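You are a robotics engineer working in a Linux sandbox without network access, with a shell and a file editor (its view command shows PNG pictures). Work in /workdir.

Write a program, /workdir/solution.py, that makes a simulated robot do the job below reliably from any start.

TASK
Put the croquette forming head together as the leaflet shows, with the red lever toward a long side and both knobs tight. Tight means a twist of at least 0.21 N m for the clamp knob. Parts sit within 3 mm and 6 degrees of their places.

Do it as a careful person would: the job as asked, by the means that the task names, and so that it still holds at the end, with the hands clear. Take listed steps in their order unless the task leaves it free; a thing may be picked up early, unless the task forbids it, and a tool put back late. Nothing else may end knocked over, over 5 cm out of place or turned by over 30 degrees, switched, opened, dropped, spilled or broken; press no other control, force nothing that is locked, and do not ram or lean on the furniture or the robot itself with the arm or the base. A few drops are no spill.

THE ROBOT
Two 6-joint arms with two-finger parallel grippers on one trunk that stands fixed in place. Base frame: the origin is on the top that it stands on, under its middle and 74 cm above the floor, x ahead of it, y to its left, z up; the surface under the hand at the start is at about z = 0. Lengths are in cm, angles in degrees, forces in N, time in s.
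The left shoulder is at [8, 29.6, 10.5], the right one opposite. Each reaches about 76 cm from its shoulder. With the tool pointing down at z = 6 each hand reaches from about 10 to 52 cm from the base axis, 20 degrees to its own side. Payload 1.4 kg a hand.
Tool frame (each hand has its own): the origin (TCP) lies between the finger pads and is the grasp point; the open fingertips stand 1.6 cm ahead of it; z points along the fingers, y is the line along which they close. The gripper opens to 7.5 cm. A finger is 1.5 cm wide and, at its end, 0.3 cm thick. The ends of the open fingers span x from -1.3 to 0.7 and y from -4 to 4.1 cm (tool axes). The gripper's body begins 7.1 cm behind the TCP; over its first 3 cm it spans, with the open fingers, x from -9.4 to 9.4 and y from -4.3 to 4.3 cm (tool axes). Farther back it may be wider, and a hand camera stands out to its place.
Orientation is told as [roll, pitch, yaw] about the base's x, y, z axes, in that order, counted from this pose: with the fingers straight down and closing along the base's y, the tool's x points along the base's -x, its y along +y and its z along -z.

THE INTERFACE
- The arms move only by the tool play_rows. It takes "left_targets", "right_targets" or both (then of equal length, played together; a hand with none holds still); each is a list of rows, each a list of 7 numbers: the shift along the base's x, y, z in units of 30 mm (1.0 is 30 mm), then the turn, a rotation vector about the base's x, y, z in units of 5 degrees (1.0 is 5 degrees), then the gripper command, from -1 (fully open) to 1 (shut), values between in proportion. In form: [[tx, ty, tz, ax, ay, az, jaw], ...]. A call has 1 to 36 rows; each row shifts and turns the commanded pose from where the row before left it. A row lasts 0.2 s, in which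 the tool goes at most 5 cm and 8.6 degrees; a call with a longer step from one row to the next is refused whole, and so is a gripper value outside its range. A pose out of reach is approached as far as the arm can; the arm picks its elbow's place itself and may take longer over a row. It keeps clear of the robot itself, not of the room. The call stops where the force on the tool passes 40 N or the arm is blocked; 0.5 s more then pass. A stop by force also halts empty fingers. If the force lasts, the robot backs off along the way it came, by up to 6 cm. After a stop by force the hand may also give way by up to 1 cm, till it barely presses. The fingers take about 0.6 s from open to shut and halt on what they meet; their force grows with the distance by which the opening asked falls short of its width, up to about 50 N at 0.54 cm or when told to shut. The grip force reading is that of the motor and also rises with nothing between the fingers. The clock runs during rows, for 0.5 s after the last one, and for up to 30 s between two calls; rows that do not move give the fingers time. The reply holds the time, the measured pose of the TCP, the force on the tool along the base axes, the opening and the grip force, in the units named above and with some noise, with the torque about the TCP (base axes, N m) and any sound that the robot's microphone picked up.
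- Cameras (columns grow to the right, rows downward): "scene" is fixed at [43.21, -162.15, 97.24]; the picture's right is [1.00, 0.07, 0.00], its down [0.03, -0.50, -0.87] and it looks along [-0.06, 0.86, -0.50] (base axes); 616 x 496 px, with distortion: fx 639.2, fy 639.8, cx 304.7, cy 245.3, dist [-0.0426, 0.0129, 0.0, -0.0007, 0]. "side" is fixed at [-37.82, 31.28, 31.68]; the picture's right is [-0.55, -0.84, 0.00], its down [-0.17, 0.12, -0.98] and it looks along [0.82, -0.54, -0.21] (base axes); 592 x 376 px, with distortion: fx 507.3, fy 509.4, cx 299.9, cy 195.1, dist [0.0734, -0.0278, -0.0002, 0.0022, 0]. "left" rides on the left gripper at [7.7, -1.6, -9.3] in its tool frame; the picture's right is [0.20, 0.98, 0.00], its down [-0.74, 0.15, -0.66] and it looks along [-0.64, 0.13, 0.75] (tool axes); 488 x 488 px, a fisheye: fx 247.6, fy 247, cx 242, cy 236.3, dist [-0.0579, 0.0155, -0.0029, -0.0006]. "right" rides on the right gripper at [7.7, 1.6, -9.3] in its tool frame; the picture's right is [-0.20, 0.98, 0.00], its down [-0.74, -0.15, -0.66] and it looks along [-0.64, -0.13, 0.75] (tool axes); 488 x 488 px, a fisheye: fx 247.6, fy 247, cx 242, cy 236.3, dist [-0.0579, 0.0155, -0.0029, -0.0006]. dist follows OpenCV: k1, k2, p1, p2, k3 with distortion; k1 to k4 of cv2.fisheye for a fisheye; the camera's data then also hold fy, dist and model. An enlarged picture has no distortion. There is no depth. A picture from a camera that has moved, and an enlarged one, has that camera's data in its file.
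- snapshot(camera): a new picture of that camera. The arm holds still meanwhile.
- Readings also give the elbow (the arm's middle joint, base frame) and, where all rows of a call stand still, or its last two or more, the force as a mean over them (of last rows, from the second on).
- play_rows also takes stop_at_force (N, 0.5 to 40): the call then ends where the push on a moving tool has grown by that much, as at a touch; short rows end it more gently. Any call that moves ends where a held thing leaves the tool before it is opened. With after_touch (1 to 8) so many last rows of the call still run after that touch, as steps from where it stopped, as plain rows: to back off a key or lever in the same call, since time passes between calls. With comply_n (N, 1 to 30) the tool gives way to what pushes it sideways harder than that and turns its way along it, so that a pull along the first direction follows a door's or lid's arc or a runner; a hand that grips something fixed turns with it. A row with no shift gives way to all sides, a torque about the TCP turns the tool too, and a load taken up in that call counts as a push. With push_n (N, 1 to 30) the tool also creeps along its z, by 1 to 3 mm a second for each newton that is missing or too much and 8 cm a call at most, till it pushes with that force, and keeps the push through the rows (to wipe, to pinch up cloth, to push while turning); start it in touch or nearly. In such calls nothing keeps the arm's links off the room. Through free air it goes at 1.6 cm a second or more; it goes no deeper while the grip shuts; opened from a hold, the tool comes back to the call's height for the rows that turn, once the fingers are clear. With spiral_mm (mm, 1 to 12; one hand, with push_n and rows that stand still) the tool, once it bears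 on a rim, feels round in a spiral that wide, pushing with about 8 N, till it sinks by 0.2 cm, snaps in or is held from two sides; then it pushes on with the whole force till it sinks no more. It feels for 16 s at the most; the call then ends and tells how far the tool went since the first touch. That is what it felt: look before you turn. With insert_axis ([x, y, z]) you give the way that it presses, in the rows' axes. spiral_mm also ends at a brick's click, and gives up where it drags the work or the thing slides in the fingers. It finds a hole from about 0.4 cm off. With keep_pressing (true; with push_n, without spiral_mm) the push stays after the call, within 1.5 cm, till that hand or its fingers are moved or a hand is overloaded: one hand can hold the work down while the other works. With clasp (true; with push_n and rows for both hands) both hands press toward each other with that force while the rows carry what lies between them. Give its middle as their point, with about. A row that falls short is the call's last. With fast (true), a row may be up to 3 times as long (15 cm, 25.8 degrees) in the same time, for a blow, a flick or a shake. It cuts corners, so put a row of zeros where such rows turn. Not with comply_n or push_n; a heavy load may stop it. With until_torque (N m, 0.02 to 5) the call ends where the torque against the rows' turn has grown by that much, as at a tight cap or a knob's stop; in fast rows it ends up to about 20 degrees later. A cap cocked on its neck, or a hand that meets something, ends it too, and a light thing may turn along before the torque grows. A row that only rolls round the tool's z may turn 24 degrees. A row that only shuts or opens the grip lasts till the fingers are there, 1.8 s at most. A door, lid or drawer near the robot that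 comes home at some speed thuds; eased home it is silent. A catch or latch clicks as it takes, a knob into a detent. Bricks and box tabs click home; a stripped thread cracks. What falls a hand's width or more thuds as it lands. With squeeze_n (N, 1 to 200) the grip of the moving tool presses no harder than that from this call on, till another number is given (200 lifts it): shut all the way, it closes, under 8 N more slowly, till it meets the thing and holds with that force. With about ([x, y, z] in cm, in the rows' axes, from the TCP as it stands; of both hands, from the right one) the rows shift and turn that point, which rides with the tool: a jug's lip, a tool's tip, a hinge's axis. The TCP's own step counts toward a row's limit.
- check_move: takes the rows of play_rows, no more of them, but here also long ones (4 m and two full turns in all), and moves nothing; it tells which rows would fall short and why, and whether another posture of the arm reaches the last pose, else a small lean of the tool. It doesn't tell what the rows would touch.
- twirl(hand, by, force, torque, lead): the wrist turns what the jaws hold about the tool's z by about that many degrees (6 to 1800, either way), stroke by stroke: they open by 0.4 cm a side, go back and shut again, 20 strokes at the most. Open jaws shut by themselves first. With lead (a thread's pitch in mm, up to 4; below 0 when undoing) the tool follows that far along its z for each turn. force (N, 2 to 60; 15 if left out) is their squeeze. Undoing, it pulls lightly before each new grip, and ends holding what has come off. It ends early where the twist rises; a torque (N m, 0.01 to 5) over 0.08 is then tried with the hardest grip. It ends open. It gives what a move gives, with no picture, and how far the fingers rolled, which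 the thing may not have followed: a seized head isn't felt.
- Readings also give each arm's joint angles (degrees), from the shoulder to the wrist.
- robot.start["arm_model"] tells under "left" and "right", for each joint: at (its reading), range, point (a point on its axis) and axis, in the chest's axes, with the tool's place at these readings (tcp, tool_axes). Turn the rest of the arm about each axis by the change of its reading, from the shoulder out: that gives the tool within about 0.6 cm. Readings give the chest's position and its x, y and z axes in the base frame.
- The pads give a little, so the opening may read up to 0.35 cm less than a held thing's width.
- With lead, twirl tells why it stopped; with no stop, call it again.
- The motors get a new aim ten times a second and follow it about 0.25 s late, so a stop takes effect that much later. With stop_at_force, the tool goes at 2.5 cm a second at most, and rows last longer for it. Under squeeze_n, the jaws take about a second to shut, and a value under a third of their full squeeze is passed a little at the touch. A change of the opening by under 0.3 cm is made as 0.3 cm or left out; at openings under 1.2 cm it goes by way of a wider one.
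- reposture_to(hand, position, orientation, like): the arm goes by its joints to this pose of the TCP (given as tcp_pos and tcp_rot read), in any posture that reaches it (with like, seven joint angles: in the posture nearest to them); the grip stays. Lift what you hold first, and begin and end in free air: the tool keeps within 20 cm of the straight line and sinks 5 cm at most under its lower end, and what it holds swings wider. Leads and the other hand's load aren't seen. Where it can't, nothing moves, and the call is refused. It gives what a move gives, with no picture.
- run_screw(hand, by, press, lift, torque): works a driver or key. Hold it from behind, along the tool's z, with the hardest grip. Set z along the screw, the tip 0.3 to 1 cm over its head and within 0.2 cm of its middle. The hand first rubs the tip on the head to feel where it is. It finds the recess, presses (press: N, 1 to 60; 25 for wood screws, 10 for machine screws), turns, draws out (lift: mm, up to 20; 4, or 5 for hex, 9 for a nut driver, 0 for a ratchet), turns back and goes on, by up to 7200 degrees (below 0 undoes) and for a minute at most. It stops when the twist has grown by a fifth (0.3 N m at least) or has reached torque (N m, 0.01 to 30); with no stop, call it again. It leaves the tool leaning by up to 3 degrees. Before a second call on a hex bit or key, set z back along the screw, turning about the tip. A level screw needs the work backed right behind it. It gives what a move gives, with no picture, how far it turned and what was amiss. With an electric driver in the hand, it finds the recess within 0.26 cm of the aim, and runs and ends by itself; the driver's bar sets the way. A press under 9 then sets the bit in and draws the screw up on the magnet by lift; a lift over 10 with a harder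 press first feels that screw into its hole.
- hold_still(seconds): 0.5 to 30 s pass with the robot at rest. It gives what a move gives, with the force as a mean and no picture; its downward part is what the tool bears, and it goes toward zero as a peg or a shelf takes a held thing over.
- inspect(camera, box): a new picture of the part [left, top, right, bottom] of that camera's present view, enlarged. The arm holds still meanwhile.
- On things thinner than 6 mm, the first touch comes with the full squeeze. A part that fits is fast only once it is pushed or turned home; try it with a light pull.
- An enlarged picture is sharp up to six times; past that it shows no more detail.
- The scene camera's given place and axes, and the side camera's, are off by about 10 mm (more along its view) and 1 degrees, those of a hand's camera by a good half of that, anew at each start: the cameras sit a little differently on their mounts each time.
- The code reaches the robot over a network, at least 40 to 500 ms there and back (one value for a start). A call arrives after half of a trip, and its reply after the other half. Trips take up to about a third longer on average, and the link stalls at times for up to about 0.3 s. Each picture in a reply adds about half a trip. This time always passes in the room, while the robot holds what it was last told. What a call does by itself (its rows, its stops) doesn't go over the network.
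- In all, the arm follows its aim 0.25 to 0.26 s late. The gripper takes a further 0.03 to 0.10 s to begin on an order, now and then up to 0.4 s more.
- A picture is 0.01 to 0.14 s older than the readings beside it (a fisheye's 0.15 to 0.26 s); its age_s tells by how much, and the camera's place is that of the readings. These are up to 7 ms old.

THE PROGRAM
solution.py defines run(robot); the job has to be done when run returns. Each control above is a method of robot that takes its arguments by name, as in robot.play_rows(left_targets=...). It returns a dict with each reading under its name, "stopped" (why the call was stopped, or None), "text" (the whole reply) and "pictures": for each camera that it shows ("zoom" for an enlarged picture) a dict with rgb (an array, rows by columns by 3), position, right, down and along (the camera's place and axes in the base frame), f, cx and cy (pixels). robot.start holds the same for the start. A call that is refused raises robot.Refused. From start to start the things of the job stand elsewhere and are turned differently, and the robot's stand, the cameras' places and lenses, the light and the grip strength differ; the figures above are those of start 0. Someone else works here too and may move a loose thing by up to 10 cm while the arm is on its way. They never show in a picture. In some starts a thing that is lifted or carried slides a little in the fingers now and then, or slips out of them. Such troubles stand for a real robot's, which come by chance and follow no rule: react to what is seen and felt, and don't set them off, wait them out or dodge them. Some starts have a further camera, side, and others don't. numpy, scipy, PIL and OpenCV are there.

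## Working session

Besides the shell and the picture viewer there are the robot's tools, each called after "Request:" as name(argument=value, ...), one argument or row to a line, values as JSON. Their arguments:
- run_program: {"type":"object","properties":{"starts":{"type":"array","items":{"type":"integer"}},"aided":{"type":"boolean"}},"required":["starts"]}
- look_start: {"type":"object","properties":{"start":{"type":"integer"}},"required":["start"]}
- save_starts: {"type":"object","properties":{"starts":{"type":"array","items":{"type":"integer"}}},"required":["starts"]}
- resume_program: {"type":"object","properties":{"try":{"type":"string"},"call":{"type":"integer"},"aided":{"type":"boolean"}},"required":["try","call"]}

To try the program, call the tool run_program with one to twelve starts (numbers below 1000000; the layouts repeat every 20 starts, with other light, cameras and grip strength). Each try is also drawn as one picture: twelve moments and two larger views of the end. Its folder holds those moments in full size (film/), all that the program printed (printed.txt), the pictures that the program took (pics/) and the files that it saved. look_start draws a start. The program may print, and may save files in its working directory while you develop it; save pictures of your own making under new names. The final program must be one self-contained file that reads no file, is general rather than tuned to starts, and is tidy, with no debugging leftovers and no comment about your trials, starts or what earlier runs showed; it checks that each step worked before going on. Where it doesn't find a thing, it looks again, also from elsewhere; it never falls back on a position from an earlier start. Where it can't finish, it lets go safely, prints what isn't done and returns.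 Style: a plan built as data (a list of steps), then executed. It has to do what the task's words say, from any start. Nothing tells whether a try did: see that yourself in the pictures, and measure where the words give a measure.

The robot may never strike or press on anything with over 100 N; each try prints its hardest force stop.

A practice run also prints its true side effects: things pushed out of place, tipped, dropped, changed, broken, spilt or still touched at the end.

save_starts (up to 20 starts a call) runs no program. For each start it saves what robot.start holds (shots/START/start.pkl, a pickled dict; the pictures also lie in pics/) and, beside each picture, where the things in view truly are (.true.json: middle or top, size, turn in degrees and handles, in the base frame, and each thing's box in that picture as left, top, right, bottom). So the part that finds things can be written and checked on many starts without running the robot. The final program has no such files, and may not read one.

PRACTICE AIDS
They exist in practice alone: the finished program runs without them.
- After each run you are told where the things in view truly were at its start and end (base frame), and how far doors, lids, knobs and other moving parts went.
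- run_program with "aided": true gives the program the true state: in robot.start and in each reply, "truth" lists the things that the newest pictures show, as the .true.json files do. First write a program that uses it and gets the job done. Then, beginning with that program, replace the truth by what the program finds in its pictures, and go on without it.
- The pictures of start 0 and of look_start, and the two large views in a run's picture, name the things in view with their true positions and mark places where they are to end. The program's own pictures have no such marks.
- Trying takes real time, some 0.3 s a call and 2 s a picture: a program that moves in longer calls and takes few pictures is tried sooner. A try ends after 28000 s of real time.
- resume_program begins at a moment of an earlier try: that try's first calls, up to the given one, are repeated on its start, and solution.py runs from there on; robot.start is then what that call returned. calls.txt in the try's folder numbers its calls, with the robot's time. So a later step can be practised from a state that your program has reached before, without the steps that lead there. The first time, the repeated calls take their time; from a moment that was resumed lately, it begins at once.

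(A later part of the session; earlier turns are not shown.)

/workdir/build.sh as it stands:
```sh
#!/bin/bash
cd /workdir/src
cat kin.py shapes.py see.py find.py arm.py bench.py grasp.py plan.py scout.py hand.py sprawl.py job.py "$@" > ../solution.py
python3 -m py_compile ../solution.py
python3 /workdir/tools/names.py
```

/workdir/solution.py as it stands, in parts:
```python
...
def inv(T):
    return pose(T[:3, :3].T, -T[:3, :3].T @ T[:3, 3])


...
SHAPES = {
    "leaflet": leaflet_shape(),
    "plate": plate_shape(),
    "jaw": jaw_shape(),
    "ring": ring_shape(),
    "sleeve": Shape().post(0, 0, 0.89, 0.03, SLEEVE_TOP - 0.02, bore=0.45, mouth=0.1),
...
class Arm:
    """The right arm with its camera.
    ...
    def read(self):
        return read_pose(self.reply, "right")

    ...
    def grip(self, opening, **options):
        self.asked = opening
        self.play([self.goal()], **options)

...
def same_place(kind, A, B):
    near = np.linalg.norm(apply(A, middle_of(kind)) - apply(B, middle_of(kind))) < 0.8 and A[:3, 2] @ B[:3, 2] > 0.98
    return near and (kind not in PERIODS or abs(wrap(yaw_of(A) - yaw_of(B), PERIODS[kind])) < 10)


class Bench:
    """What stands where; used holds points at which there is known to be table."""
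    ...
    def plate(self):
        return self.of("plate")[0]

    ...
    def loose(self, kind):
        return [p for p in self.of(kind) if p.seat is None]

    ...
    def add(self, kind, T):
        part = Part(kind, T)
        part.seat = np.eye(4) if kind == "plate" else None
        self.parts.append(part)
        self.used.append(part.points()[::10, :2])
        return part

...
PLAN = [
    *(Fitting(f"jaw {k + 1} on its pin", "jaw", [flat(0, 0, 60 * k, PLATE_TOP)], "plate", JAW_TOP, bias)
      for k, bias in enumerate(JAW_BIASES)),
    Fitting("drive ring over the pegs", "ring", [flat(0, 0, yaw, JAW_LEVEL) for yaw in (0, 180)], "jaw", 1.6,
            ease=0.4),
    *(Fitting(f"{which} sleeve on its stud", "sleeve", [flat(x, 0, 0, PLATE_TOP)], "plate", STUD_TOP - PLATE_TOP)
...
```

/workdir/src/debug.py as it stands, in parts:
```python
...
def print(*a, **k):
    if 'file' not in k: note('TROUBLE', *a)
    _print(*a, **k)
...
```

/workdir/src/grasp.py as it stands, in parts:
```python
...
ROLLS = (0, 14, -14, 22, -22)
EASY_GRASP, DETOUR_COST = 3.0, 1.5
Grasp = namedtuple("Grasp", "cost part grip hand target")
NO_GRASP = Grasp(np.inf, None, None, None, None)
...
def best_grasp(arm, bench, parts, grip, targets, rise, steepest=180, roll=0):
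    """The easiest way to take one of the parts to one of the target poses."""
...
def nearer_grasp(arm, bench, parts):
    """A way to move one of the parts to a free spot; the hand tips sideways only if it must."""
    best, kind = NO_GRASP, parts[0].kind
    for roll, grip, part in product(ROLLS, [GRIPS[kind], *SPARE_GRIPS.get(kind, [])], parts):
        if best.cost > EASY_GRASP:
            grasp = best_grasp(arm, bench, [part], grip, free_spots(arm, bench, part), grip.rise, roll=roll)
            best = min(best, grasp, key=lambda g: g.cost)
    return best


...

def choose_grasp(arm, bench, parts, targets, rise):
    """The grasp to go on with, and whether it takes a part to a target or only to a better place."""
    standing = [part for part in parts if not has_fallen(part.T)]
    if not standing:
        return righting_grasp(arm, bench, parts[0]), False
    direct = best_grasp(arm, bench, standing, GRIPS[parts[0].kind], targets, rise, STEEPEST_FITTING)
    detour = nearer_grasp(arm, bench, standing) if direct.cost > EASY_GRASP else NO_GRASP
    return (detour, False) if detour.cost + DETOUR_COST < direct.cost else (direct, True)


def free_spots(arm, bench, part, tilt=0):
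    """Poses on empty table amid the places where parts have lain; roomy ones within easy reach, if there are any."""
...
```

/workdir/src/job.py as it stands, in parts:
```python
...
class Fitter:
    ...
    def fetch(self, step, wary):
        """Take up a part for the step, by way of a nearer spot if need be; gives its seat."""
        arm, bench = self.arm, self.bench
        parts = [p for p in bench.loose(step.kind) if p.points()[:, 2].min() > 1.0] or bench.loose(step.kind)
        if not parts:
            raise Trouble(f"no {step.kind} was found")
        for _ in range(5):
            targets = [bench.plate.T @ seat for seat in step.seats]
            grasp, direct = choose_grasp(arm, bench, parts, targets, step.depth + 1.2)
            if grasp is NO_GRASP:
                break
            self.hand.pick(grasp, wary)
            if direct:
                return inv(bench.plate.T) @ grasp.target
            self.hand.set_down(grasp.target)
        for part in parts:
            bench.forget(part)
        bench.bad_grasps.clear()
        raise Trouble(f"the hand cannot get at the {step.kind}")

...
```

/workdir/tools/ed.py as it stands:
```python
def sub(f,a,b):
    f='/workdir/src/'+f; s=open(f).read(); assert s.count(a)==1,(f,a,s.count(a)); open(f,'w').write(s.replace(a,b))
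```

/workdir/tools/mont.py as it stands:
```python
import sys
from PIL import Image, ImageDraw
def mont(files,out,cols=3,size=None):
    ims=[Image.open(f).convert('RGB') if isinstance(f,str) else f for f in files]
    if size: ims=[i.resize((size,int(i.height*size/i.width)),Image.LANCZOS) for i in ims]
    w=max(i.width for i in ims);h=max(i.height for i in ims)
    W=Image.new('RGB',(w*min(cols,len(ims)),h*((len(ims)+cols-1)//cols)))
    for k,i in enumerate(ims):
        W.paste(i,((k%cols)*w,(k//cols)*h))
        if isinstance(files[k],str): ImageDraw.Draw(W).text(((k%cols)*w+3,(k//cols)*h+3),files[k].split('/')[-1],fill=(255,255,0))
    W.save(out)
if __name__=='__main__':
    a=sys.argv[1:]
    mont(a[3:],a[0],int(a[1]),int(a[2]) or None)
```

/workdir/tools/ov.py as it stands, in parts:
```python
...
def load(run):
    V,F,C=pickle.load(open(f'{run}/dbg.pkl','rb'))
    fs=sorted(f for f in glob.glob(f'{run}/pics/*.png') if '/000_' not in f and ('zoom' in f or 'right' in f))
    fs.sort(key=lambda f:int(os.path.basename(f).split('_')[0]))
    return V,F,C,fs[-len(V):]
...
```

```bash
cd /workdir && cp /tmp/solution_final_v2.py solution.py; grep -E "DIRECT|STEP|  pick |SETDOWN|calibrate|part |TROUBLE|FAILED" runs/040_start128/log.txt | cut -c1-230; ls runs/040_start128
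```

```text
   1    3 STEP 0 jaw 1 on its pin 
  40   61 calibrate 14 2 [ 0.    0.18 -0.63  0.73  1.78 -0.6 ] [-0.02 -0.52  0.24 -0.1   0.16 -0.11] rms [0.09 0.15 0.16 0.3  0.3  0.21]
  40   63 calibrate 14 2 [-0.    0.2  -0.66  0.74  1.78 -0.59] [-0.02 -0.52  0.24 -0.1   0.16 -0.11] rms [0.1  0.13 0.16 0.27 0.32 0.2 ]
  40   63   part plate [ 50.82 -19.3 ] 138 1.0
  52  103   part ring [ 61.35 -34.21] 141 1.0
  52  110   part bridge [ 39.91 -29.68] 139 1.0
  52  116   part jaw [35.46 -9.69] 38 1.0
  52  116   part jaw [44.42 -0.35] 164 1.0
  52  116   part jaw [ 16.55 -24.88] 140 1.0
  52  116   part jaw [ 25.6 -16.1] -22 1.0
  52  116   part jaw [35.93  4.27] 113 1.0
  52  116   part jaw [29.43 13.53] 166 1.0
  52  117   part nozzle [ 51.2  -41.62] 0 1.0
  52  118   part knob [ 38.18 -39.74] 0 1.0
  52  118   part knob [ 74.55 -20.4 ] 0 1.0
  52  120   part tube [20.84 -6.53] 0 1.0
  52  121   part sleeve [ 38.04 -48.04] 0 1.0
  52  121   part sleeve [ 51.12 -49.52] 0 1.0
  52  122 DIRECT 0.34 shift [ 0.25  0.64 -0.  ]
  52  122   pick jaw cost 0.3 az/r [48.86 45.49] q [47. 46. 61. 66. 91. 24.] lean 7
  79  180 STEP 1 jaw 2 on its pin 
  79  182 DIRECT 0.82 shift [ 0.25  0.64 -0.  ]
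  79  182   pick jaw cost 0.8 az/r [35.35 24.01] q [ 39.   6. 121.  53.  88. -13.] lean 0
 107  232 STEP 2 jaw 3 on its pin 
 107  234 DIRECT 1.26 shift [ 0.25  0.64 -0.  ]
 107  234   pick jaw cost 1.3 az/r [34.57 35.77] q [ 35.  18. 104.  51.  76. -62.] lean 14
 132  280 STEP 3 jaw 4 on its pin 
 132  281 DIRECT 4.56 shift [ 0.25  0.64 -0.  ]
 132  282   pick jaw cost 0.4 az/r [37.66 48.51] q [37. 48. 58. 60. 90.  8.] lean 14
 144  298   SETDOWN jaw [34.8 -2.2  0. ] up [-0. -0.  1.] tilt 0 minz 0.02
 155  316 DIRECT 3.16 shift [ 0.25  0.64 -0.  ]
 155  317   pick jaw cost 0.0 az/r [44. 40.] q [43. 41. 70. 69. 88. -1.] lean 0
 168  332   SETDOWN jaw [34.8 -2.2  0. ] up [0. 0. 1.] tilt 0 minz 0.02
 178  349 DIRECT 3.16 shift [ 0.25  0.64 -0.  ]
 178  350   pick jaw cost 0.0 az/r [44. 40.] q [43. 41. 70. 69. 88. -1.] lean 0
 190  366   SETDOWN jaw [34.8 -2.2  0. ] up [0. 0. 1.] tilt 0 minz 0.02
 200  382 DIRECT 3.16 shift [ 0.25  0.64 -0.  ]
 200  383   pick jaw cost 0.0 az/r [44. 40.] q [43. 41. 70. 69. 88. -1.] lean 0
 206  392 FAILED KeyError('stop') lf.arm.within_reach(T), self.bench.skyline(), opening)
 206  392 TROUBLE FAILED KeyError('stop')
 206  392 TROUBLE calls 206 time 392 cpu 71 MB 470
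calls.txt
dbg.pkl
film
film.png
log.txt
pics
printed.txt
solution.py
state1.pkl
state2.pkl
state3.pkl
```

```bash
cd /workdir && cat > /tmp/e2.py <<'EOF'
exec(open('/workdir/tools/ed.py').read())
sub('grasp.py', 'EASY_GRASP, DETOUR_COST = 3.0, 1.5\n',
    'EASY_GRASP = 3.0\n# What it costs to lay a part elsewhere first; each further time has to gain more.\nDETOUR_COSTS = (1.5, 3.5, 6.0, 100.0, 100.0)\n')
sub('grasp.py', '''            grasp = best_grasp(arm, bench, [part], grip, free_spots(arm, bench, part), grip.rise, roll=roll)
            best = min(best, grasp, key=lambda g: g.cost)
''', '''            spots = [T for T in free_spots(arm, bench, part) if not same_place(kind, T, part.T)]
            best = min(best, best_grasp(arm, bench, [part], grip, spots, grip.rise, roll=roll), key=lambda g: g.cost)
''')
sub('grasp.py', 'def choose_grasp(arm, bench, parts, targets, rise):', 'def choose_grasp(arm, bench, parts, targets, rise, detour_cost):')
sub('grasp.py', 'detour.cost + DETOUR_COST < direct.cost', 'detour.cost + detour_cost < direct.cost')
sub('job.py', '''        for _ in range(5):
            targets = [bench.plate.T @ seat for seat in step.seats]
            grasp, direct = choose_grasp(arm, bench, parts, targets, step.depth + 1.2)
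''', '''        for detour_cost in DETOUR_COSTS:
            targets = [bench.plate.T @ seat for seat in step.seats]
            grasp, direct = choose_grasp(arm, bench, parts, targets, step.depth + 1.2, detour_cost)
''')
EOF
python3 /tmp/e2.py && ./build.sh && awk 'length>120' solution.py; diff /tmp/solution_final_v2.py solution.py; cat > tools/t44.py <<'EOF'
import sys, pickle, importlib.util, numpy as np
spec=importlib.util.spec_from_file_location('sol','/workdir/solution.py'); S=importlib.util.module_from_spec(spec); spec.loader.exec_module(S)
d=pickle.load(open('/workdir/runs/040_start128/state3.pkl','rb'))
class Rb: pass
r=Rb(); r.start=d['start']; arm=S.Arm(r); bench=S.Bench(arm.chain.base)
arm.offsets,arm.mount,arm.shift=d['offsets'],d['mount'],np.array([.25,.64,0])
for k,T,seat in d['parts']: bench.add(k,T).seat=seat
bench.fixtures.append((S.SHAPES['leaflet'],d['leaflet'])); bench.used=d['used']
for step in S.PLAN[3:7]:
    parts=bench.loose(step.kind)
    for c in S.DETOUR_COSTS:
        g,direct=S.choose_grasp(arm,bench,parts,[bench.plate.T@s for s in step.seats],step.depth+1.2,c)
        print(step.name,round(g.cost,2),direct,flush=True); g.part.T=g.target
        if direct: g.part.seat=S.inv(bench.plate.T)@g.target; break
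EOF
(timeout 60 python3 tools/t44.py > /tmp/a.txt 2>&1) & (FLIP=180 timeout 60 python3 tools/t43.py solution.py 0 7 > /tmp/b.txt 2>&1); wait; cat /tmp/a.txt /tmp/b.txt; cp solution.py /tmp/solution_final_v3.py
```

```text
1344c1344,1346
< EASY_GRASP, DETOUR_COST = 3.0, 1.5
---
> EASY_GRASP = 3.0
> # What it costs to lay a part elsewhere first; each further time has to gain more.
> DETOUR_COSTS = (1.5, 3.5, 6.0, 100.0, 100.0)
1430,1431c1432,1433
<             grasp = best_grasp(arm, bench, [part], grip, free_spots(arm, bench, part), grip.rise, roll=roll)
<             best = min(best, grasp, key=lambda g: g.cost)
---
>             spots = [T for T in free_spots(arm, bench, part) if not same_place(kind, T, part.T)]
>             best = min(best, best_grasp(arm, bench, [part], grip, spots, grip.rise, roll=roll), key=lambda g: g.cost)
1450c1452
< def choose_grasp(arm, bench, parts, targets, rise):
---
> def choose_grasp(arm, bench, parts, targets, rise, detour_cost):
1457c1459
<     return (detour, False) if detour.cost + DETOUR_COST < direct.cost else (direct, True)
---
>     return (detour, False) if detour.cost + detour_cost < direct.cost else (direct, True)
2098c2100
<         for _ in range(5):
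---
>         for detour_cost in DETOUR_COSTS:
2100c2102
<             grasp, direct = choose_grasp(arm, bench, parts, targets, step.depth + 1.2)
---
>             grasp, direct = choose_grasp(arm, bench, parts, targets, step.depth + 1.2, detour_cost)
jaw 4 on its pin 0.43 False
jaw 4 on its pin 3.16 True
jaw 5 on its pin 1.34 True
jaw 6 on its pin 0.13 False
jaw 6 on its pin 1.57 True
drive ring over the pegs 1.87 True
7 r=42.5 ja:0.1 ja:0.9 ja:0.3 ja:0.9 ja:2.3 ja:inf>1.4 ri:10.1>1.0 sl:1.4 sl:1.0 br:0.9 kn:0.5 stroke13 kn:0.4 stroke19 no:inf>0.4 tu:0.8
```

Request:
run_program(
  starts=[136,137,138,139,140,141,143,146,147,148],
)

```text
start 136: the program ran to its end; ended at 1702 s after 728 calls; force stops 0; side effects: none; picture: runs/041_start136/film.png
truly, at the start (base frame, cm): forming head plate middle [40.2, -13.9, 3.6], turned -56.0 degrees; iris jaw middle [22.9, 20.8, 1.5], turned 160.0 degrees; iris jaw middle [12.4, -4.1, 1.5], turned -13.0 degrees; iris jaw middle [20.3, 0.6, 1.5], turned 136.0 degrees; iris jaw middle [9.5, 4.8, 1.5], turned -46.0 degrees; iris jaw middle [36.4, 9.6, 1.5], turned -3.0 degrees; iris jaw middle [23.3, 9.3, 1.5], turned -138.0 degrees; drive ring middle [55.1, -26.9, 1.7], turned 138.0 degrees; bridge plate middle [34.9, -37.1, 0.5], turned -17.0 degrees; dough nozzle middle [60.7, -10.2, 1.7], turned -95.0 degrees; filling tube middle [47.8, 2.1, 2.2], turned 97.0 degrees; spacer sleeve middle [24.5, -18.5, 1.6], turned 46.0 degrees; spacer sleeve middle [65.2, -5.5, 1.6], turned 10.0 degrees; clamp knob middle [19.1, -9.3, 0.9], turned 110.0 degrees; clamp knob middle [19.2, -23.5, 0.9], turned 50.0 degrees; forming head leaflet middle [50.6, 20.1, 13.3], turned -46.0 degrees
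truly, at the end (base frame, cm): forming head plate middle [40.2, -13.9, 3.6], turned -56.0 degrees; iris jaw middle [43.1, -12.8, 3.1], turned 5.0 degrees; iris jaw middle [39.6, -17.0, 3.1], turned -115.0 degrees; iris jaw middle [37.7, -11.9, 3.1], turned 124.0 degrees; iris jaw middle [40.6, -10.8, 3.1], turned 64.0 degrees; iris jaw middle [42.5, -15.9, 3.1], turned -55.0 degrees; iris jaw middle [37.2, -15.0, 3.1], turned -176.0 degrees; drive ring middle [41.9, -12.8, 4.7], turned 124.0 degrees; bridge plate middle [40.1, -13.9, 5.3], turned -56.0 degrees; dough nozzle middle [40.1, -13.9, 6.6], turned -100.0 degrees; filling tube middle [40.1, -14.0, 7.5], turned 83.0 degrees; spacer sleeve middle [44.6, -20.3, 3.2], turned 16.0 degrees; spacer sleeve middle [35.8, -7.4, 3.2], turned 12.0 degrees; clamp knob middle [44.5, -20.3, 6.7], turned 38.0 degrees; clamp knob middle [35.8, -7.4, 6.7], turned 71.0 degrees
jaw 5 on its pin: the jaw is not where it was
The forming head is put together.

start 137: the program ran to its end; ended at 1534 s after 661 calls; force stops 0; side effects: none; picture: runs/041_start137/film.png
truly, at the start (base frame, cm): forming head plate middle [42.2, -23.0, 3.6], turned -51.0 degrees; iris jaw middle [29.9, -47.2, 1.5], turned 11.0 degrees; iris jaw middle [17.6, -34.4, 1.5], turned -22.0 degrees; iris jaw middle [12.2, -17.5, 1.5], turned -114.0 degrees; iris jaw middle [24.0, -7.5, 1.5], turned -85.0 degrees; iris jaw middle [36.9, -2.1, 1.5], turned -29.0 degrees; iris jaw middle [29.1, 4.2, 1.5], turned 78.0 degrees; drive ring middle [63.2, -28.0, 1.7], turned -45.0 degrees; bridge plate middle [31.0, -29.5, 0.5], turned -48.0 degrees; dough nozzle middle [49.0, -8.9, 1.7], turned -138.0 degrees; filling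 tube middle [42.7, -7.0, 2.2], turned 33.0 degrees; spacer sleeve middle [39.9, -42.5, 1.6], turned 108.0 degrees; spacer sleeve middle [31.8, -39.7, 1.6], turned 43.0 degrees; clamp knob middle [20.3, 7.1, 0.9], turned -58.0 degrees; clamp knob middle [58.2, -15.1, 0.9], turned 44.0 degrees; forming head leaflet middle [53.7, 9.8, 13.3], turned -45.0 degrees
truly, at the end (base frame, cm): forming head plate middle [42.1, -23.0, 3.6], turned -51.0 degrees; iris jaw middle [39.5, -21.2, 3.1], turned 128.0 degrees; iris jaw middle [42.3, -19.8, 3.1], turned 68.0 degrees; iris jaw middle [44.9, -21.6, 3.1], turned 9.0 degrees; iris jaw middle [39.3, -24.3, 3.1], turned -170.0 degrees; iris jaw middle [41.8, -26.1, 3.1], turned -110.0 degrees; iris jaw middle [44.6, -24.7, 3.1], turned -50.0 degrees; drive ring middle [43.6, -21.7, 4.7], turned 129.0 degrees; bridge plate middle [42.1, -22.9, 5.3], turned -51.0 degrees; dough nozzle middle [42.0, -22.9, 6.6], turned -156.0 degrees; filling tube middle [42.0, -22.9, 7.5], turned 17.0 degrees; spacer sleeve middle [37.3, -16.9, 3.2], turned 161.0 degrees; spacer sleeve middle [47.1, -29.0, 3.2], turned 67.0 degrees; clamp knob middle [47.1, -29.0, 6.7], turned -155.0 degrees; clamp knob middle [37.2, -16.9, 6.7], turned 37.0 degrees
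The forming head is put together.

start 138: the program ran to its end; ended at 1616 s after 651 calls; force stops 0; side effects: none; picture: runs/041_start138/film.png
truly, at the start (base frame, cm): forming head plate middle [39.4, -22.4, 3.6], turned -45.0 degrees; iris jaw middle [20.9, -36.0, 1.5], turned 29.0 degrees; iris jaw middle [35.3, -4.3, 1.5], turned 69.0 degrees; iris jaw middle [10.8, -18.4, 1.5], turned -8.0 degrees; iris jaw middle [23.1, -10.7, 1.5], turned -110.0 degrees; iris jaw middle [11.0, -3.3, 1.5], turned 38.0 degrees; iris jaw middle [30.1, 7.5, 1.5], turned 103.0 degrees; drive ring middle [57.7, -32.3, 1.7], turned -134.0 degrees; bridge plate middle [29.4, -29.1, 0.5], turned -44.0 degrees; dough nozzle middle [62.2, -22.7, 1.7], turned 141.0 degrees; filling tube middle [68.7, -18.5, 2.2], turned -7.0 degrees; spacer sleeve middle [45.8, -33.6, 1.6], turned -23.0 degrees; spacer sleeve middle [49.5, -41.5, 1.6], turned 76.0 degrees; clamp knob middle [46.2, -2.4, 0.9], turned -40.0 degrees; clamp knob middle [51.0, -18.9, 0.9], turned -24.0 degrees; forming head leaflet middle [53.8, 9.8, 13.3], turned -45.0 degrees
truly, at the end (base frame, cm): forming head plate middle [39.4, -22.5, 3.6], turned -45.0 degrees; iris jaw middle [36.6, -21.0, 3.1], turned 136.0 degrees; iris jaw middle [42.2, -23.9, 3.1], turned -45.0 degrees; iris jaw middle [42.0, -20.8, 3.1], turned 16.0 degrees; iris jaw middle [36.7, -24.1, 3.1], turned -165.0 degrees; iris jaw middle [39.5, -25.6, 3.1], turned -105.0 degrees; iris jaw middle [39.3, -19.3, 3.1], turned 75.0 degrees; drive ring middle [40.9, -20.8, 4.7], turned 136.0 degrees; bridge plate middle [39.3, -22.4, 5.3], turned -45.0 degrees; dough nozzle middle [39.3, -22.3, 6.6], turned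 148.0 degrees; filling tube middle [39.3, -22.4, 7.5], turned -6.0 degrees; spacer sleeve middle [33.9, -16.9, 3.2], turned 18.0 degrees; spacer sleeve middle [44.9, -27.9, 3.2], turned 92.0 degrees; clamp knob middle [33.8, -17.0, 6.7], turned -79.0 degrees; clamp knob middle [44.9, -27.9, 6.7], turned -67.0 degrees
The forming head is put together.

start 139: the program ran to its end; ended at 1896 s after 747 calls; force stops 0; side effects: none; picture: runs/041_start139/film.png
truly, at the start (base frame, cm): forming head plate middle [39.6, -13.5, 3.6], turned -49.0 degrees; iris jaw middle [22.5, -27.3, 1.5], turned -159.0 degrees; iris jaw middle [43.6, 5.2, 1.5], turned 81.0 degrees; iris jaw middle [13.6, -6.3, 1.5], turned -161.0 degrees; iris jaw middle [31.6, 0.6, 1.5], turned 40.0 degrees; iris jaw middle [18.4, 8.6, 1.5], turned 82.0 degrees; iris jaw middle [27.5, 18.1, 1.5], turned 153.0 degrees; drive ring middle [55.3, -25.9, 1.7], turned 134.0 degrees; bridge plate middle [29.7, -33.3, 0.5], turned -131.0 degrees; dough nozzle middle [61.2, -9.1, 1.7], turned -47.0 degrees; filling tube middle [31.0, -20.8, 2.2], turned -77.0 degrees; spacer sleeve middle [39.6, -41.1, 1.6], turned -10.0 degrees; spacer sleeve middle [51.6, -8.5, 1.6], turned -145.0 degrees; clamp knob middle [54.3, -13.0, 0.9], turned -106.0 degrees; clamp knob middle [30.9, -42.7, 0.9], turned -171.0 degrees; forming head leaflet middle [51.6, 19.5, 13.3], turned -45.0 degrees
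truly, at the end (base frame, cm): forming head plate middle [39.6, -13.5, 3.6], turned -49.0 degrees; iris jaw middle [36.8, -15.0, 3.1], turned -168.0 degrees; iris jaw middle [39.8, -10.4, 3.1], turned 72.0 degrees; iris jaw middle [37.0, -11.9, 3.1], turned 131.0 degrees; iris jaw middle [39.5, -16.6, 3.1], turned -109.0 degrees; iris jaw middle [42.3, -15.2, 3.1], turned -49.0 degrees; iris jaw middle [42.4, -12.1, 3.1], turned 11.0 degrees; drive ring middle [41.2, -12.2, 4.7], turned 131.0 degrees; bridge plate middle [39.5, -13.5, 5.3], turned 131.0 degrees; dough nozzle middle [39.6, -13.5, 6.6], turned -42.0 degrees; filling tube middle [39.6, -13.5, 7.5], turned -22.0 degrees; spacer sleeve middle [44.7, -19.4, 3.2], turned 17.0 degrees; spacer sleeve middle [34.5, -7.6, 3.2], turned -140.0 degrees; clamp knob middle [34.5, -7.6, 6.7], turned -102.0 degrees; clamp knob middle [44.7, -19.4, 6.7], turned -159.0 degrees
jaw 2 on its pin: something has been moved
The forming head is put together.

start 140: the program ran to its end; ended at 1713 s after 709 calls; force stops 0; side effects: none; picture: runs/041_start140/film.png
truly, at the start (base frame, cm): forming head plate middle [46.4, -19.6, 3.6], turned -47.0 degrees; iris jaw middle [26.9, -16.0, 1.5], turned -10.0 degrees; iris jaw middle [22.2, 13.5, 1.5], turned -157.0 degrees; iris jaw middle [34.5, -26.8, 1.5], turned -51.0 degrees; iris jaw middle [19.4, -24.0, 1.5], turned -50.0 degrees; iris jaw middle [37.2, -5.9, 1.5], turned -114.0 degrees; iris jaw middle [17.6, 3.3, 1.5], turned 127.0 degrees; drive ring middle [55.5, -37.0, 1.7], turned 128.0 degrees; bridge plate middle [28.1, -36.5, 0.5], turned -54.0 degrees; dough nozzle middle [63.2, -17.0, 1.7], turned -35.0 degrees; filling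 tube middle [65.5, -22.4, 2.2], turned -57.0 degrees; spacer sleeve middle [50.6, -8.5, 1.6], turned -139.0 degrees; spacer sleeve middle [44.9, -33.3, 1.6], turned 29.0 degrees; clamp knob middle [38.4, 5.9, 0.9], turned 59.0 degrees; clamp knob middle [26.8, 1.6, 0.9], turned 175.0 degrees; forming head leaflet middle [56.6, 11.5, 13.3], turned -44.0 degrees
truly, at the end (base frame, cm): forming head plate middle [46.4, -19.6, 3.6], turned -47.0 degrees; iris jaw middle [49.0, -21.2, 3.1], turned -46.0 degrees; iris jaw middle [46.4, -16.5, 3.1], turned 73.0 degrees; iris jaw middle [46.3, -22.7, 3.1], turned -107.0 degrees; iris jaw middle [49.1, -18.1, 3.1], turned 14.0 degrees; iris jaw middle [43.6, -21.2, 3.1], turned -167.0 degrees; iris jaw middle [43.6, -18.0, 3.1], turned 133.0 degrees; drive ring middle [47.8, -18.2, 4.7], turned 133.0 degrees; bridge plate middle [46.3, -19.6, 5.3], turned -47.0 degrees; dough nozzle middle [46.3, -19.7, 6.6], turned 13.0 degrees; filling tube middle [46.2, -19.7, 7.5], turned -90.0 degrees; spacer sleeve middle [41.0, -13.9, 3.2], turned 177.0 degrees; spacer sleeve middle [51.7, -25.3, 3.2], turned 31.0 degrees; clamp knob middle [51.7, -25.3, 6.7], turned -7.0 degrees; clamp knob middle [41.0, -14.0, 6.7], turned 132.0 degrees
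bridge on the studs: the arm stopped (stopped in row 5 (right hand): the held thing left the tool; the commanded pose is now the measured one)
second knob on its stud: the knob is not where it was
The forming head is put together.

start 141: the program ran to its end; ended at 1644 s after 615 calls; force stops 0; side effects: none; picture: runs/041_start141/film.png
truly, at the start (base frame, cm): forming head plate middle [42.2, -20.5, 3.6], turned -44.0 degrees; iris jaw middle [7.5, -11.6, 1.5], turned 111.0 degrees; iris jaw middle [13.0, -1.9, 1.5], turned 78.0 degrees; iris jaw middle [27.2, 0.6, 1.5], turned 85.0 degrees; iris jaw middle [14.2, -23.8, 1.5], turned 109.0 degrees; iris jaw middle [39.3, -1.2, 1.5], turned -12.0 degrees; iris jaw middle [32.4, 7.3, 1.5], turned -135.0 degrees; drive ring middle [56.6, -32.1, 1.7], turned 131.0 degrees; bridge plate middle [35.1, -42.4, 0.5], turned -44.0 degrees; dough nozzle middle [66.1, -18.2, 1.7], turned -145.0 degrees; filling tube middle [21.9, -22.2, 2.2], turned -55.0 degrees; spacer sleeve middle [49.0, -9.3, 1.6], turned 158.0 degrees; spacer sleeve middle [33.4, -27.0, 1.6], turned 145.0 degrees; clamp knob middle [23.8, -7.9, 0.9], turned -16.0 degrees; clamp knob middle [41.5, -37.3, 0.9], turned -32.0 degrees; forming head leaflet middle [53.6, 9.8, 13.3], turned -45.0 degrees
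truly, at the end (base frame, cm): forming head plate middle [42.2, -20.5, 3.6], turned -44.0 degrees; iris jaw middle [39.4, -19.0, 3.1], turned 136.0 degrees; iris jaw middle [44.9, -22.0, 3.1], turned -44.0 degrees; iris jaw middle [44.9, -18.8, 3.1], turned 16.0 degrees; iris jaw middle [42.1, -17.3, 3.1], turned 75.0 degrees; iris jaw middle [42.3, -23.6, 3.1], turned -103.0 degrees; iris jaw middle [39.6, -22.2, 3.1], turned -164.0 degrees; drive ring middle [43.6, -19.0, 4.7], turned 135.0 degrees; bridge plate middle [42.1, -20.5, 5.3], turned -44.0 degrees; dough nozzle middle [42.2, -20.5, 6.6], turned -137.0 degrees; filling tube middle [42.2, -20.4, 7.5], turned -49.0 degrees; spacer sleeve middle [36.6, -15.0, 3.2], turned 134.0 degrees; spacer sleeve middle [47.8, -25.9, 3.2], turned 146.0 degrees; clamp knob middle [47.8, -25.9, 6.7], turned -86.0 degrees; clamp knob middle [36.6, -15.0, 6.7], turned -18.0 degrees
The forming head is put together.

start 143: the program ran to its end; ended at 1815 s after 673 calls; force stops 0; side effects: none; picture: runs/041_start143/film.png
truly, at the start (base frame, cm): forming head plate middle [46.1, -14.4, 3.6], turned -117.0 degrees; iris jaw middle [41.5, 8.2, 1.5], turned -30.0 degrees; iris jaw middle [30.3, -9.6, 1.5], turned 81.0 degrees; iris jaw middle [16.9, 11.4, 1.5], turned -27.0 degrees; iris jaw middle [17.4, -2.9, 1.5], turned -142.0 degrees; iris jaw middle [34.1, 2.5, 1.5], turned 74.0 degrees; iris jaw middle [28.4, 10.5, 1.5], turned -120.0 degrees; drive ring middle [54.6, -32.4, 1.7], turned -35.0 degrees; bridge plate middle [26.0, -34.9, 0.5], turned -56.0 degrees; dough nozzle middle [43.8, -41.7, 1.7], turned 77.0 degrees; filling tube middle [15.2, -10.5, 2.2], turned 80.0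 degrees; spacer sleeve middle [51.6, -0.4, 1.6], turned -73.0 degrees; spacer sleeve middle [32.0, -26.6, 1.6], turned -62.0 degrees; clamp knob middle [32.1, 16.1, 0.9], turned 51.0 degrees; clamp knob middle [60.8, -18.4, 0.9], turned 67.0 degrees; forming head leaflet middle [53.7, 16.9, 13.3], turned -45.0 degrees
truly, at the end (base frame, cm): forming head plate middle [46.1, -14.4, 3.6], turned -118.0 degrees; iris jaw middle [48.4, -16.4, 3.1], turned -57.0 degrees; iris jaw middle [49.0, -13.3, 3.1], turned 3.0 degrees; iris jaw middle [45.4, -17.5, 3.1], turned -117.0 degrees; iris jaw middle [43.7, -12.3, 3.1], turned 122.0 degrees; iris jaw middle [46.7, -11.3, 3.1], turned 62.0 degrees; iris jaw middle [43.1, -15.4, 3.1], turned -178.0 degrees; drive ring middle [48.0, -15.5, 4.7], turned 62.0 degrees; bridge plate middle [46.1, -14.4, 5.3], turned 62.0 degrees; dough nozzle middle [46.1, -14.3, 6.6], turned 118.0 degrees; filling tube middle [46.1, -14.3, 7.5], turned 40.0 degrees; spacer sleeve middle [49.7, -7.4, 3.2], turned -75.0 degrees; spacer sleeve middle [42.5, -21.3, 3.2], turned -56.0 degrees; clamp knob middle [42.5, -21.3, 6.7], turned -23.0 degrees; clamp knob middle [49.7, -7.4, 6.7], turned 49.0 degrees
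bridge on the studs: the fingers missed the bridge
The forming head is put together.

start 146: the program ran to its end; ended at 1489 s after 630 calls; force stops 0; side effects: none; picture: runs/041_start146/film.png
truly, at the start (base frame, cm): forming head plate middle [40.4, -12.4, 3.6], turned -40.0 degrees; iris jaw middle [12.2, 2.5, 1.5], turned 91.0 degrees; iris jaw middle [23.9, -18.6, 1.5], turned 144.0 degrees; iris jaw middle [20.8, 12.0, 1.5], turned -67.0 degrees; iris jaw middle [27.5, -0.6, 1.5], turned 24.0 degrees; iris jaw middle [49.6, -4.7, 1.5], turned 48.0 degrees; iris jaw middle [32.8, 12.6, 1.5], turned -152.0 degrees; drive ring middle [55.0, -28.1, 1.7], turned -112.0 degrees; bridge plate middle [24.8, -32.0, 0.5], turned 32.0 degrees; dough nozzle middle [34.0, -36.3, 1.7], turned 19.0 degrees; filling tube middle [43.3, 4.6, 2.2], turned -135.0 degrees; spacer sleeve middle [37.6, -26.5, 1.6], turned -47.0 degrees; spacer sleeve middle [49.1, -38.9, 1.6], turned -97.0 degrees; clamp knob middle [62.3, -8.4, 0.9], turned -105.0 degrees; clamp knob middle [18.0, -10.2, 0.9], turned 127.0 degrees; forming head leaflet middle [52.2, 16.5, 13.3], turned -45.0 degrees
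truly, at the end (base frame, cm): forming head plate middle [40.4, -12.4, 3.6], turned -40.0 degrees; iris jaw middle [43.2, -13.7, 3.1], turned -40.0 degrees; iris jaw middle [37.5, -11.1, 3.1], turned 139.0 degrees; iris jaw middle [37.8, -14.3, 3.1], turned -160.0 degrees; iris jaw middle [40.7, -15.5, 3.1], turned -100.0 degrees; iris jaw middle [42.8, -10.5, 3.1], turned 20.0 degrees; iris jaw middle [40.0, -9.2, 3.1], turned 80.0 degrees; drive ring middle [38.9, -14.1, 4.7], turned -40.0 degrees; bridge plate middle [40.4, -12.4, 5.3], turned -41.0 degrees; dough nozzle middle [40.3, -12.4, 6.6], turned 59.0 degrees; filling tube middle [40.3, -12.5, 7.5], turned -150.0 degrees; spacer sleeve middle [46.4, -17.4, 3.2], turned -52.0 degrees; spacer sleeve middle [34.5, -7.3, 3.2], turned -47.0 degrees; clamp knob middle [34.4, -7.3, 6.7], turned -152.0 degrees; clamp knob middle [46.3, -17.4, 6.7], turned 59.0 degrees
The forming head is put together.

start 147: the program ran to its end; ended at 1753 s after 735 calls; force stops 0; side effects: none; picture: runs/041_start147/film.png
truly, at the start (base frame, cm): forming head plate middle [46.5, -17.2, 3.6], turned -37.0 degrees; iris jaw middle [18.0, -33.2, 1.5], turned -95.0 degrees; iris jaw middle [22.6, -20.8, 1.5], turned -139.0 degrees; iris jaw middle [31.8, 10.6, 1.5], turned -103.0 degrees; iris jaw middle [30.3, -11.4, 1.5], turned -156.0 degrees; iris jaw middle [61.3, -11.6, 1.5], turned -135.0 degrees; iris jaw middle [40.0, -1.7, 1.5], turned -40.0 degrees; drive ring middle [62.9, -34.0, 1.7], turned -100.0 degrees; bridge plate middle [37.6, -29.9, 0.5], turned -44.0 degrees; dough nozzle middle [66.3, -16.4, 1.7], turned -114.0 degrees; filling tube middle [55.0, -4.4, 2.2], turned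 3.0 degrees; spacer sleeve middle [36.4, -36.7, 1.6], turned 129.0 degrees; spacer sleeve middle [46.2, -41.8, 1.6], turned -120.0 degrees; clamp knob middle [30.9, -0.2, 0.9], turned -65.0 degrees; clamp knob middle [52.4, -43.5, 0.9], turned -62.0 degrees; forming head leaflet middle [58.4, 11.7, 13.3], turned -44.0 degrees
truly, at the end (base frame, cm): forming head plate middle [46.5, -17.3, 3.6], turned -37.0 degrees; iris jaw middle [48.9, -15.3, 3.1], turned 24.0 degrees; iris jaw middle [44.1, -19.3, 3.1], turned -157.0 degrees; iris jaw middle [49.4, -18.3, 3.1], turned -36.0 degrees; iris jaw middle [43.6, -16.2, 3.1], turned 143.0 degrees; iris jaw middle [46.0, -14.2, 3.1], turned 83.0 degrees; iris jaw middle [47.0, -20.3, 3.1], turned -96.0 degrees; drive ring middle [47.8, -15.5, 4.7], turned 143.0 degrees; bridge plate middle [46.5, -17.3, 5.3], turned -37.0 degrees; dough nozzle middle [46.6, -17.3, 6.6], turned -145.0 degrees; filling tube middle [46.6, -17.4, 7.5], turned -4.0 degrees; spacer sleeve middle [52.8, -21.9, 3.2], turned 154.0 degrees; spacer sleeve middle [40.3, -12.6, 3.2], turned -78.0 degrees; clamp knob middle [52.8, -21.9, 6.7], turned -131.0 degrees; clamp knob middle [40.3, -12.6, 6.7], turned -40.0 degrees
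The forming head is put together.

start 148: the program ran to its end; ended at 1712 s after 777 calls; force stops 0; side effects: none; picture: runs/041_start148/film.png
truly, at the start (base frame, cm): forming head plate middle [50.6, -18.7, 3.6], turned -42.0 degrees; iris jaw middle [17.2, -24.8, 1.5], turned 140.0 degrees; iris jaw middle [34.8, -9.6, 1.5], turned 39.0 degrees; iris jaw middle [25.0, -15.6, 1.5], turned -21.0 degrees; iris jaw middle [29.5, 13.4, 1.5], turned 167.0 degrees; iris jaw middle [44.5, -0.1, 1.5], turned 165.0 degrees; iris jaw middle [35.8, 4.0, 1.5], turned 114.0 degrees; drive ring middle [62.6, -31.8, 1.7], turned 141.0 degrees; bridge plate middle [39.9, -29.1, 0.5], turned -40.0 degrees; dough nozzle middle [51.1, -41.0, 1.7], turned 78.0 degrees; filling tube middle [20.7, -6.3, 2.2], turned 62.0 degrees; spacer sleeve middle [38.3, -47.2, 1.6], turned -98.0 degrees; spacer sleeve middle [51.2, -48.6, 1.6], turned -25.0 degrees; clamp knob middle [38.4, -39.1, 0.9], turned -1.0 degrees; clamp knob middle [74.1, -19.7, 0.9], turned 152.0 degrees; forming head leaflet middle [58.6, 10.2, 13.3], turned -44.0 degrees
truly, at the end (base frame, cm): forming head plate middle [50.6, -18.7, 3.6], turned -42.0 degrees; iris jaw middle [50.3, -15.6, 3.1], turned 77.0 degrees; iris jaw middle [50.7, -21.8, 3.1], turned -100.0 degrees; iris jaw middle [47.9, -20.5, 3.1], turned -163.0 degrees; iris jaw middle [53.1, -17.0, 3.1], turned 20.0 degrees; iris jaw middle [53.3, -20.1, 3.1], turned -40.0 degrees; iris jaw middle [47.7, -17.4, 3.1], turned 137.0 degrees; drive ring middle [51.9, -17.1, 4.7], turned 138.0 degrees; bridge plate middle [50.5, -18.7, 5.3], turned -42.0 degrees; dough nozzle middle [50.6, -18.7, 6.6], turned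 106.0 degrees; filling tube middle [50.5, -18.7, 7.5], turned 17.0 degrees; spacer sleeve middle [56.4, -23.9, 3.2], turned -72.0 degrees; spacer sleeve middle [44.8, -13.5, 3.2], turned 21.0 degrees; clamp knob middle [56.4, -23.9, 6.7], turned -5.0 degrees; clamp knob middle [44.8, -13.5, 6.7], turned 166.0 degrees
jaw 6 on its pin: something has been moved
The forming head is put together.
```

```bash
cd /workdir && cat > /tmp/d41.py <<'EOF'
D = {
136:"40.2 -13.9 3.6 -56;43.1 -12.8 3.1 5;39.6 -17 3.1 -115;37.7 -11.9 3.1 124;40.6 -10.8 3.1 64;42.5 -15.9 3.1 -55;37.2 -15 3.1 -176;41.9 -12.8 4.7 124;40.1 -13.9 5.3 -56;40.1 -13.9 6.6 0;40.1 -14 7.5 0;44.6 -20.3 3.2 0;35.8 -7.4 3.2 0;44.5 -20.3 6.7 0;35.8 -7.4 6.7 0",
137:"42.1 -23 3.6 -51;39.5 -21.2 3.1 128;42.3 -19.8 3.1 68;44.9 -21.6 3.1 9;39.3 -24.3 3.1 -170;41.8 -26.1 3.1 -110;44.6 -24.7 3.1 -50;43.6 -21.7 4.7 129;42.1 -22.9 5.3 -51;42 -22.9 6.6 0;42 -22.9 7.5 0;37.3 -16.9 3.2 0;47.1 -29 3.2 0;47.1 -29 6.7 0;37.2 -16.9 6.7 0",
138:"39.4 -22.5 3.6 -45;36.6 -21 3.1 136;42.2 -23.9 3.1 -45;42 -20.8 3.1 16;36.7 -24.1 3.1 -165;39.5 -25.6 3.1 -105;39.3 -19.3 3.1 75;40.9 -20.8 4.7 136;39.3 -22.4 5.3 -45;39.3 -22.3 6.6 0;39.3 -22.4 7.5 0;33.9 -16.9 3.2 0;44.9 -27.9 3.2 0;33.8 -17 6.7 0;44.9 -27.9 6.7 0",
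139:"39.6 -13.5 3.6 -49;36.8 -15 3.1 -168;39.8 -10.4 3.1 72;37 -11.9 3.1 131;39.5 -16.6 3.1 -109;42.3 -15.2 3.1 -49;42.4 -12.1 3.1 11;41.2 -12.2 4.7 131;39.5 -13.5 5.3 131;39.6 -13.5 6.6 0;39.6 -13.5 7.5 0;44.7 -19.4 3.2 0;34.5 -7.6 3.2 0;34.5 -7.6 6.7 0;44.7 -19.4 6.7 0",
140:"46.4 -19.6 3.6 -47;49 -21.2 3.1 -46;46.4 -16.5 3.1 73;46.3 -22.7 3.1 -107;49.1 -18.1 3.1 14;43.6 -21.2 3.1 -167;43.6 -18 3.1 133;47.8 -18.2 4.7 133;46.3 -19.6 5.3 -47;46.3 -19.7 6.6 0;46.2 -19.7 7.5 0;41 -13.9 3.2 0;51.7 -25.3 3.2 0;51.7 -25.3 6.7 0;41 -14 6.7 0",
141:"42.2 -20.5 3.6 -44;39.4 -19 3.1 136;44.9 -22 3.1 -44;44.9 -18.8 3.1 16;42.1 -17.3 3.1 75;42.3 -23.6 3.1 -103;39.6 -22.2 3.1 -164;43.6 -19 4.7 135;42.1 -20.5 5.3 -44;42.2 -20.5 6.6 0;42.2 -20.4 7.5 0;36.6 -15 3.2 0;47.8 -25.9 3.2 0;47.8 -25.9 6.7 0;36.6 -15 6.7 0",
143:"46.1 -14.4 3.6 -118;48.4 -16.4 3.1 -57;49 -13.3 3.1 3;45.4 -17.5 3.1 -117;43.7 -12.3 3.1 122;46.7 -11.3 3.1 62;43.1 -15.4 3.1 -178;48 -15.5 4.7 62;46.1 -14.4 5.3 62;46.1 -14.3 6.6 0;46.1 -14.3 7.5 0;49.7 -7.4 3.2 0;42.5 -21.3 3.2 0;42.5 -21.3 6.7 0;49.7 -7.4 6.7 0",
146:"40.4 -12.4 3.6 -40;43.2 -13.7 3.1 -40;37.5 -11.1 3.1 139;37.8 -14.3 3.1 -160;40.7 -15.5 3.1 -100;42.8 -10.5 3.1 20;40 -9.2 3.1 80;38.9 -14.1 4.7 -40;40.4 -12.4 5.3 -41;40.3 -12.4 6.6 0;40.3 -12.5 7.5 0;46.4 -17.4 3.2 0;34.5 -7.3 3.2 0;34.4 -7.3 6.7 0;46.3 -17.4 6.7 0",
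147:"46.5 -17.3 3.6 -37;48.9 -15.3 3.1 24;44.1 -19.3 3.1 -157;49.4 -18.3 3.1 -36;43.6 -16.2 3.1 143;46 -14.2 3.1 83;47 -20.3 3.1 -96;47.8 -15.5 4.7 143;46.5 -17.3 5.3 -37;46.6 -17.3 6.6 0;46.6 -17.4 7.5 0;52.8 -21.9 3.2 0;40.3 -12.6 3.2 0;52.8 -21.9 6.7 0;40.3 -12.6 6.7 0",
148:"50.6 -18.7 3.6 -42;50.3 -15.6 3.1 77;50.7 -21.8 3.1 -100;47.9 -20.5 3.1 -163;53.1 -17 3.1 20;53.3 -20.1 3.1 -40;47.7 -17.4 3.1 137;51.9 -17.1 4.7 138;50.5 -18.7 5.3 -42;50.6 -18.7 6.6 0;50.5 -18.7 7.5 0;56.4 -23.9 3.2 0;44.8 -13.5 3.2 0;56.4 -23.9 6.7 0;44.8 -13.5 6.7 0"}
EOF
python3 tools/t42.py /tmp/d41.py; cmp solution.py /tmp/solution_final_v3.py && cmp solution.py runs/041_start148/solution.py && echo same; grep -n -i -E "debug|truth|pickle|open\(|trial" solution.py; python3 tools/mont.py /tmp/ends.png 5 320 $(for s in 136 137 138 139 140 141 143 146 147 148; do ls runs/041_start$s/film/11_*; done)
```

```text
[[ 3.    0.89  3.1 ]
 [ 0.04 -2.06  4.7 ]
 [ 0.    0.    5.3 ]
 [ 7.8   0.    3.2 ]]
136 worst offset mm 1.4 worst turn deg 1
137 worst offset mm 1.4 worst turn deg 1
138 worst offset mm 2.3 worst turn deg 1
139 worst offset mm 1.1 worst turn deg 1
140 worst offset mm 2.2 worst turn deg 1
141 worst offset mm 1.0 worst turn deg 1
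143 worst offset mm 1.8 worst turn deg 1
146 worst offset mm 2.3 worst turn deg 1
147 worst offset mm 1.6 worst turn deg 1
148 worst offset mm 1.5 worst turn deg 2
same
```

View /tmp/ends.png

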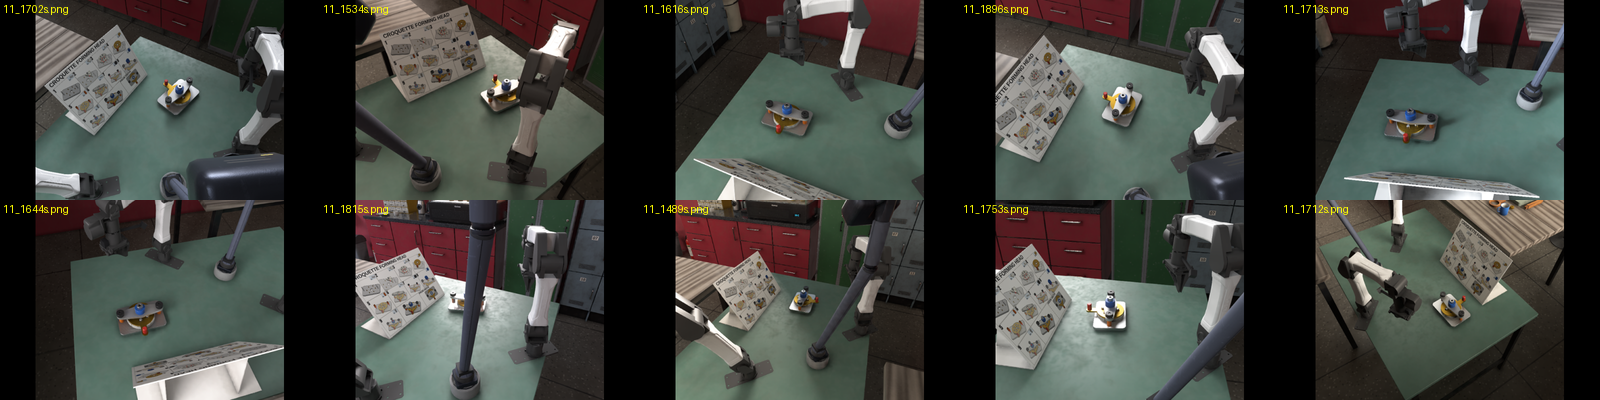

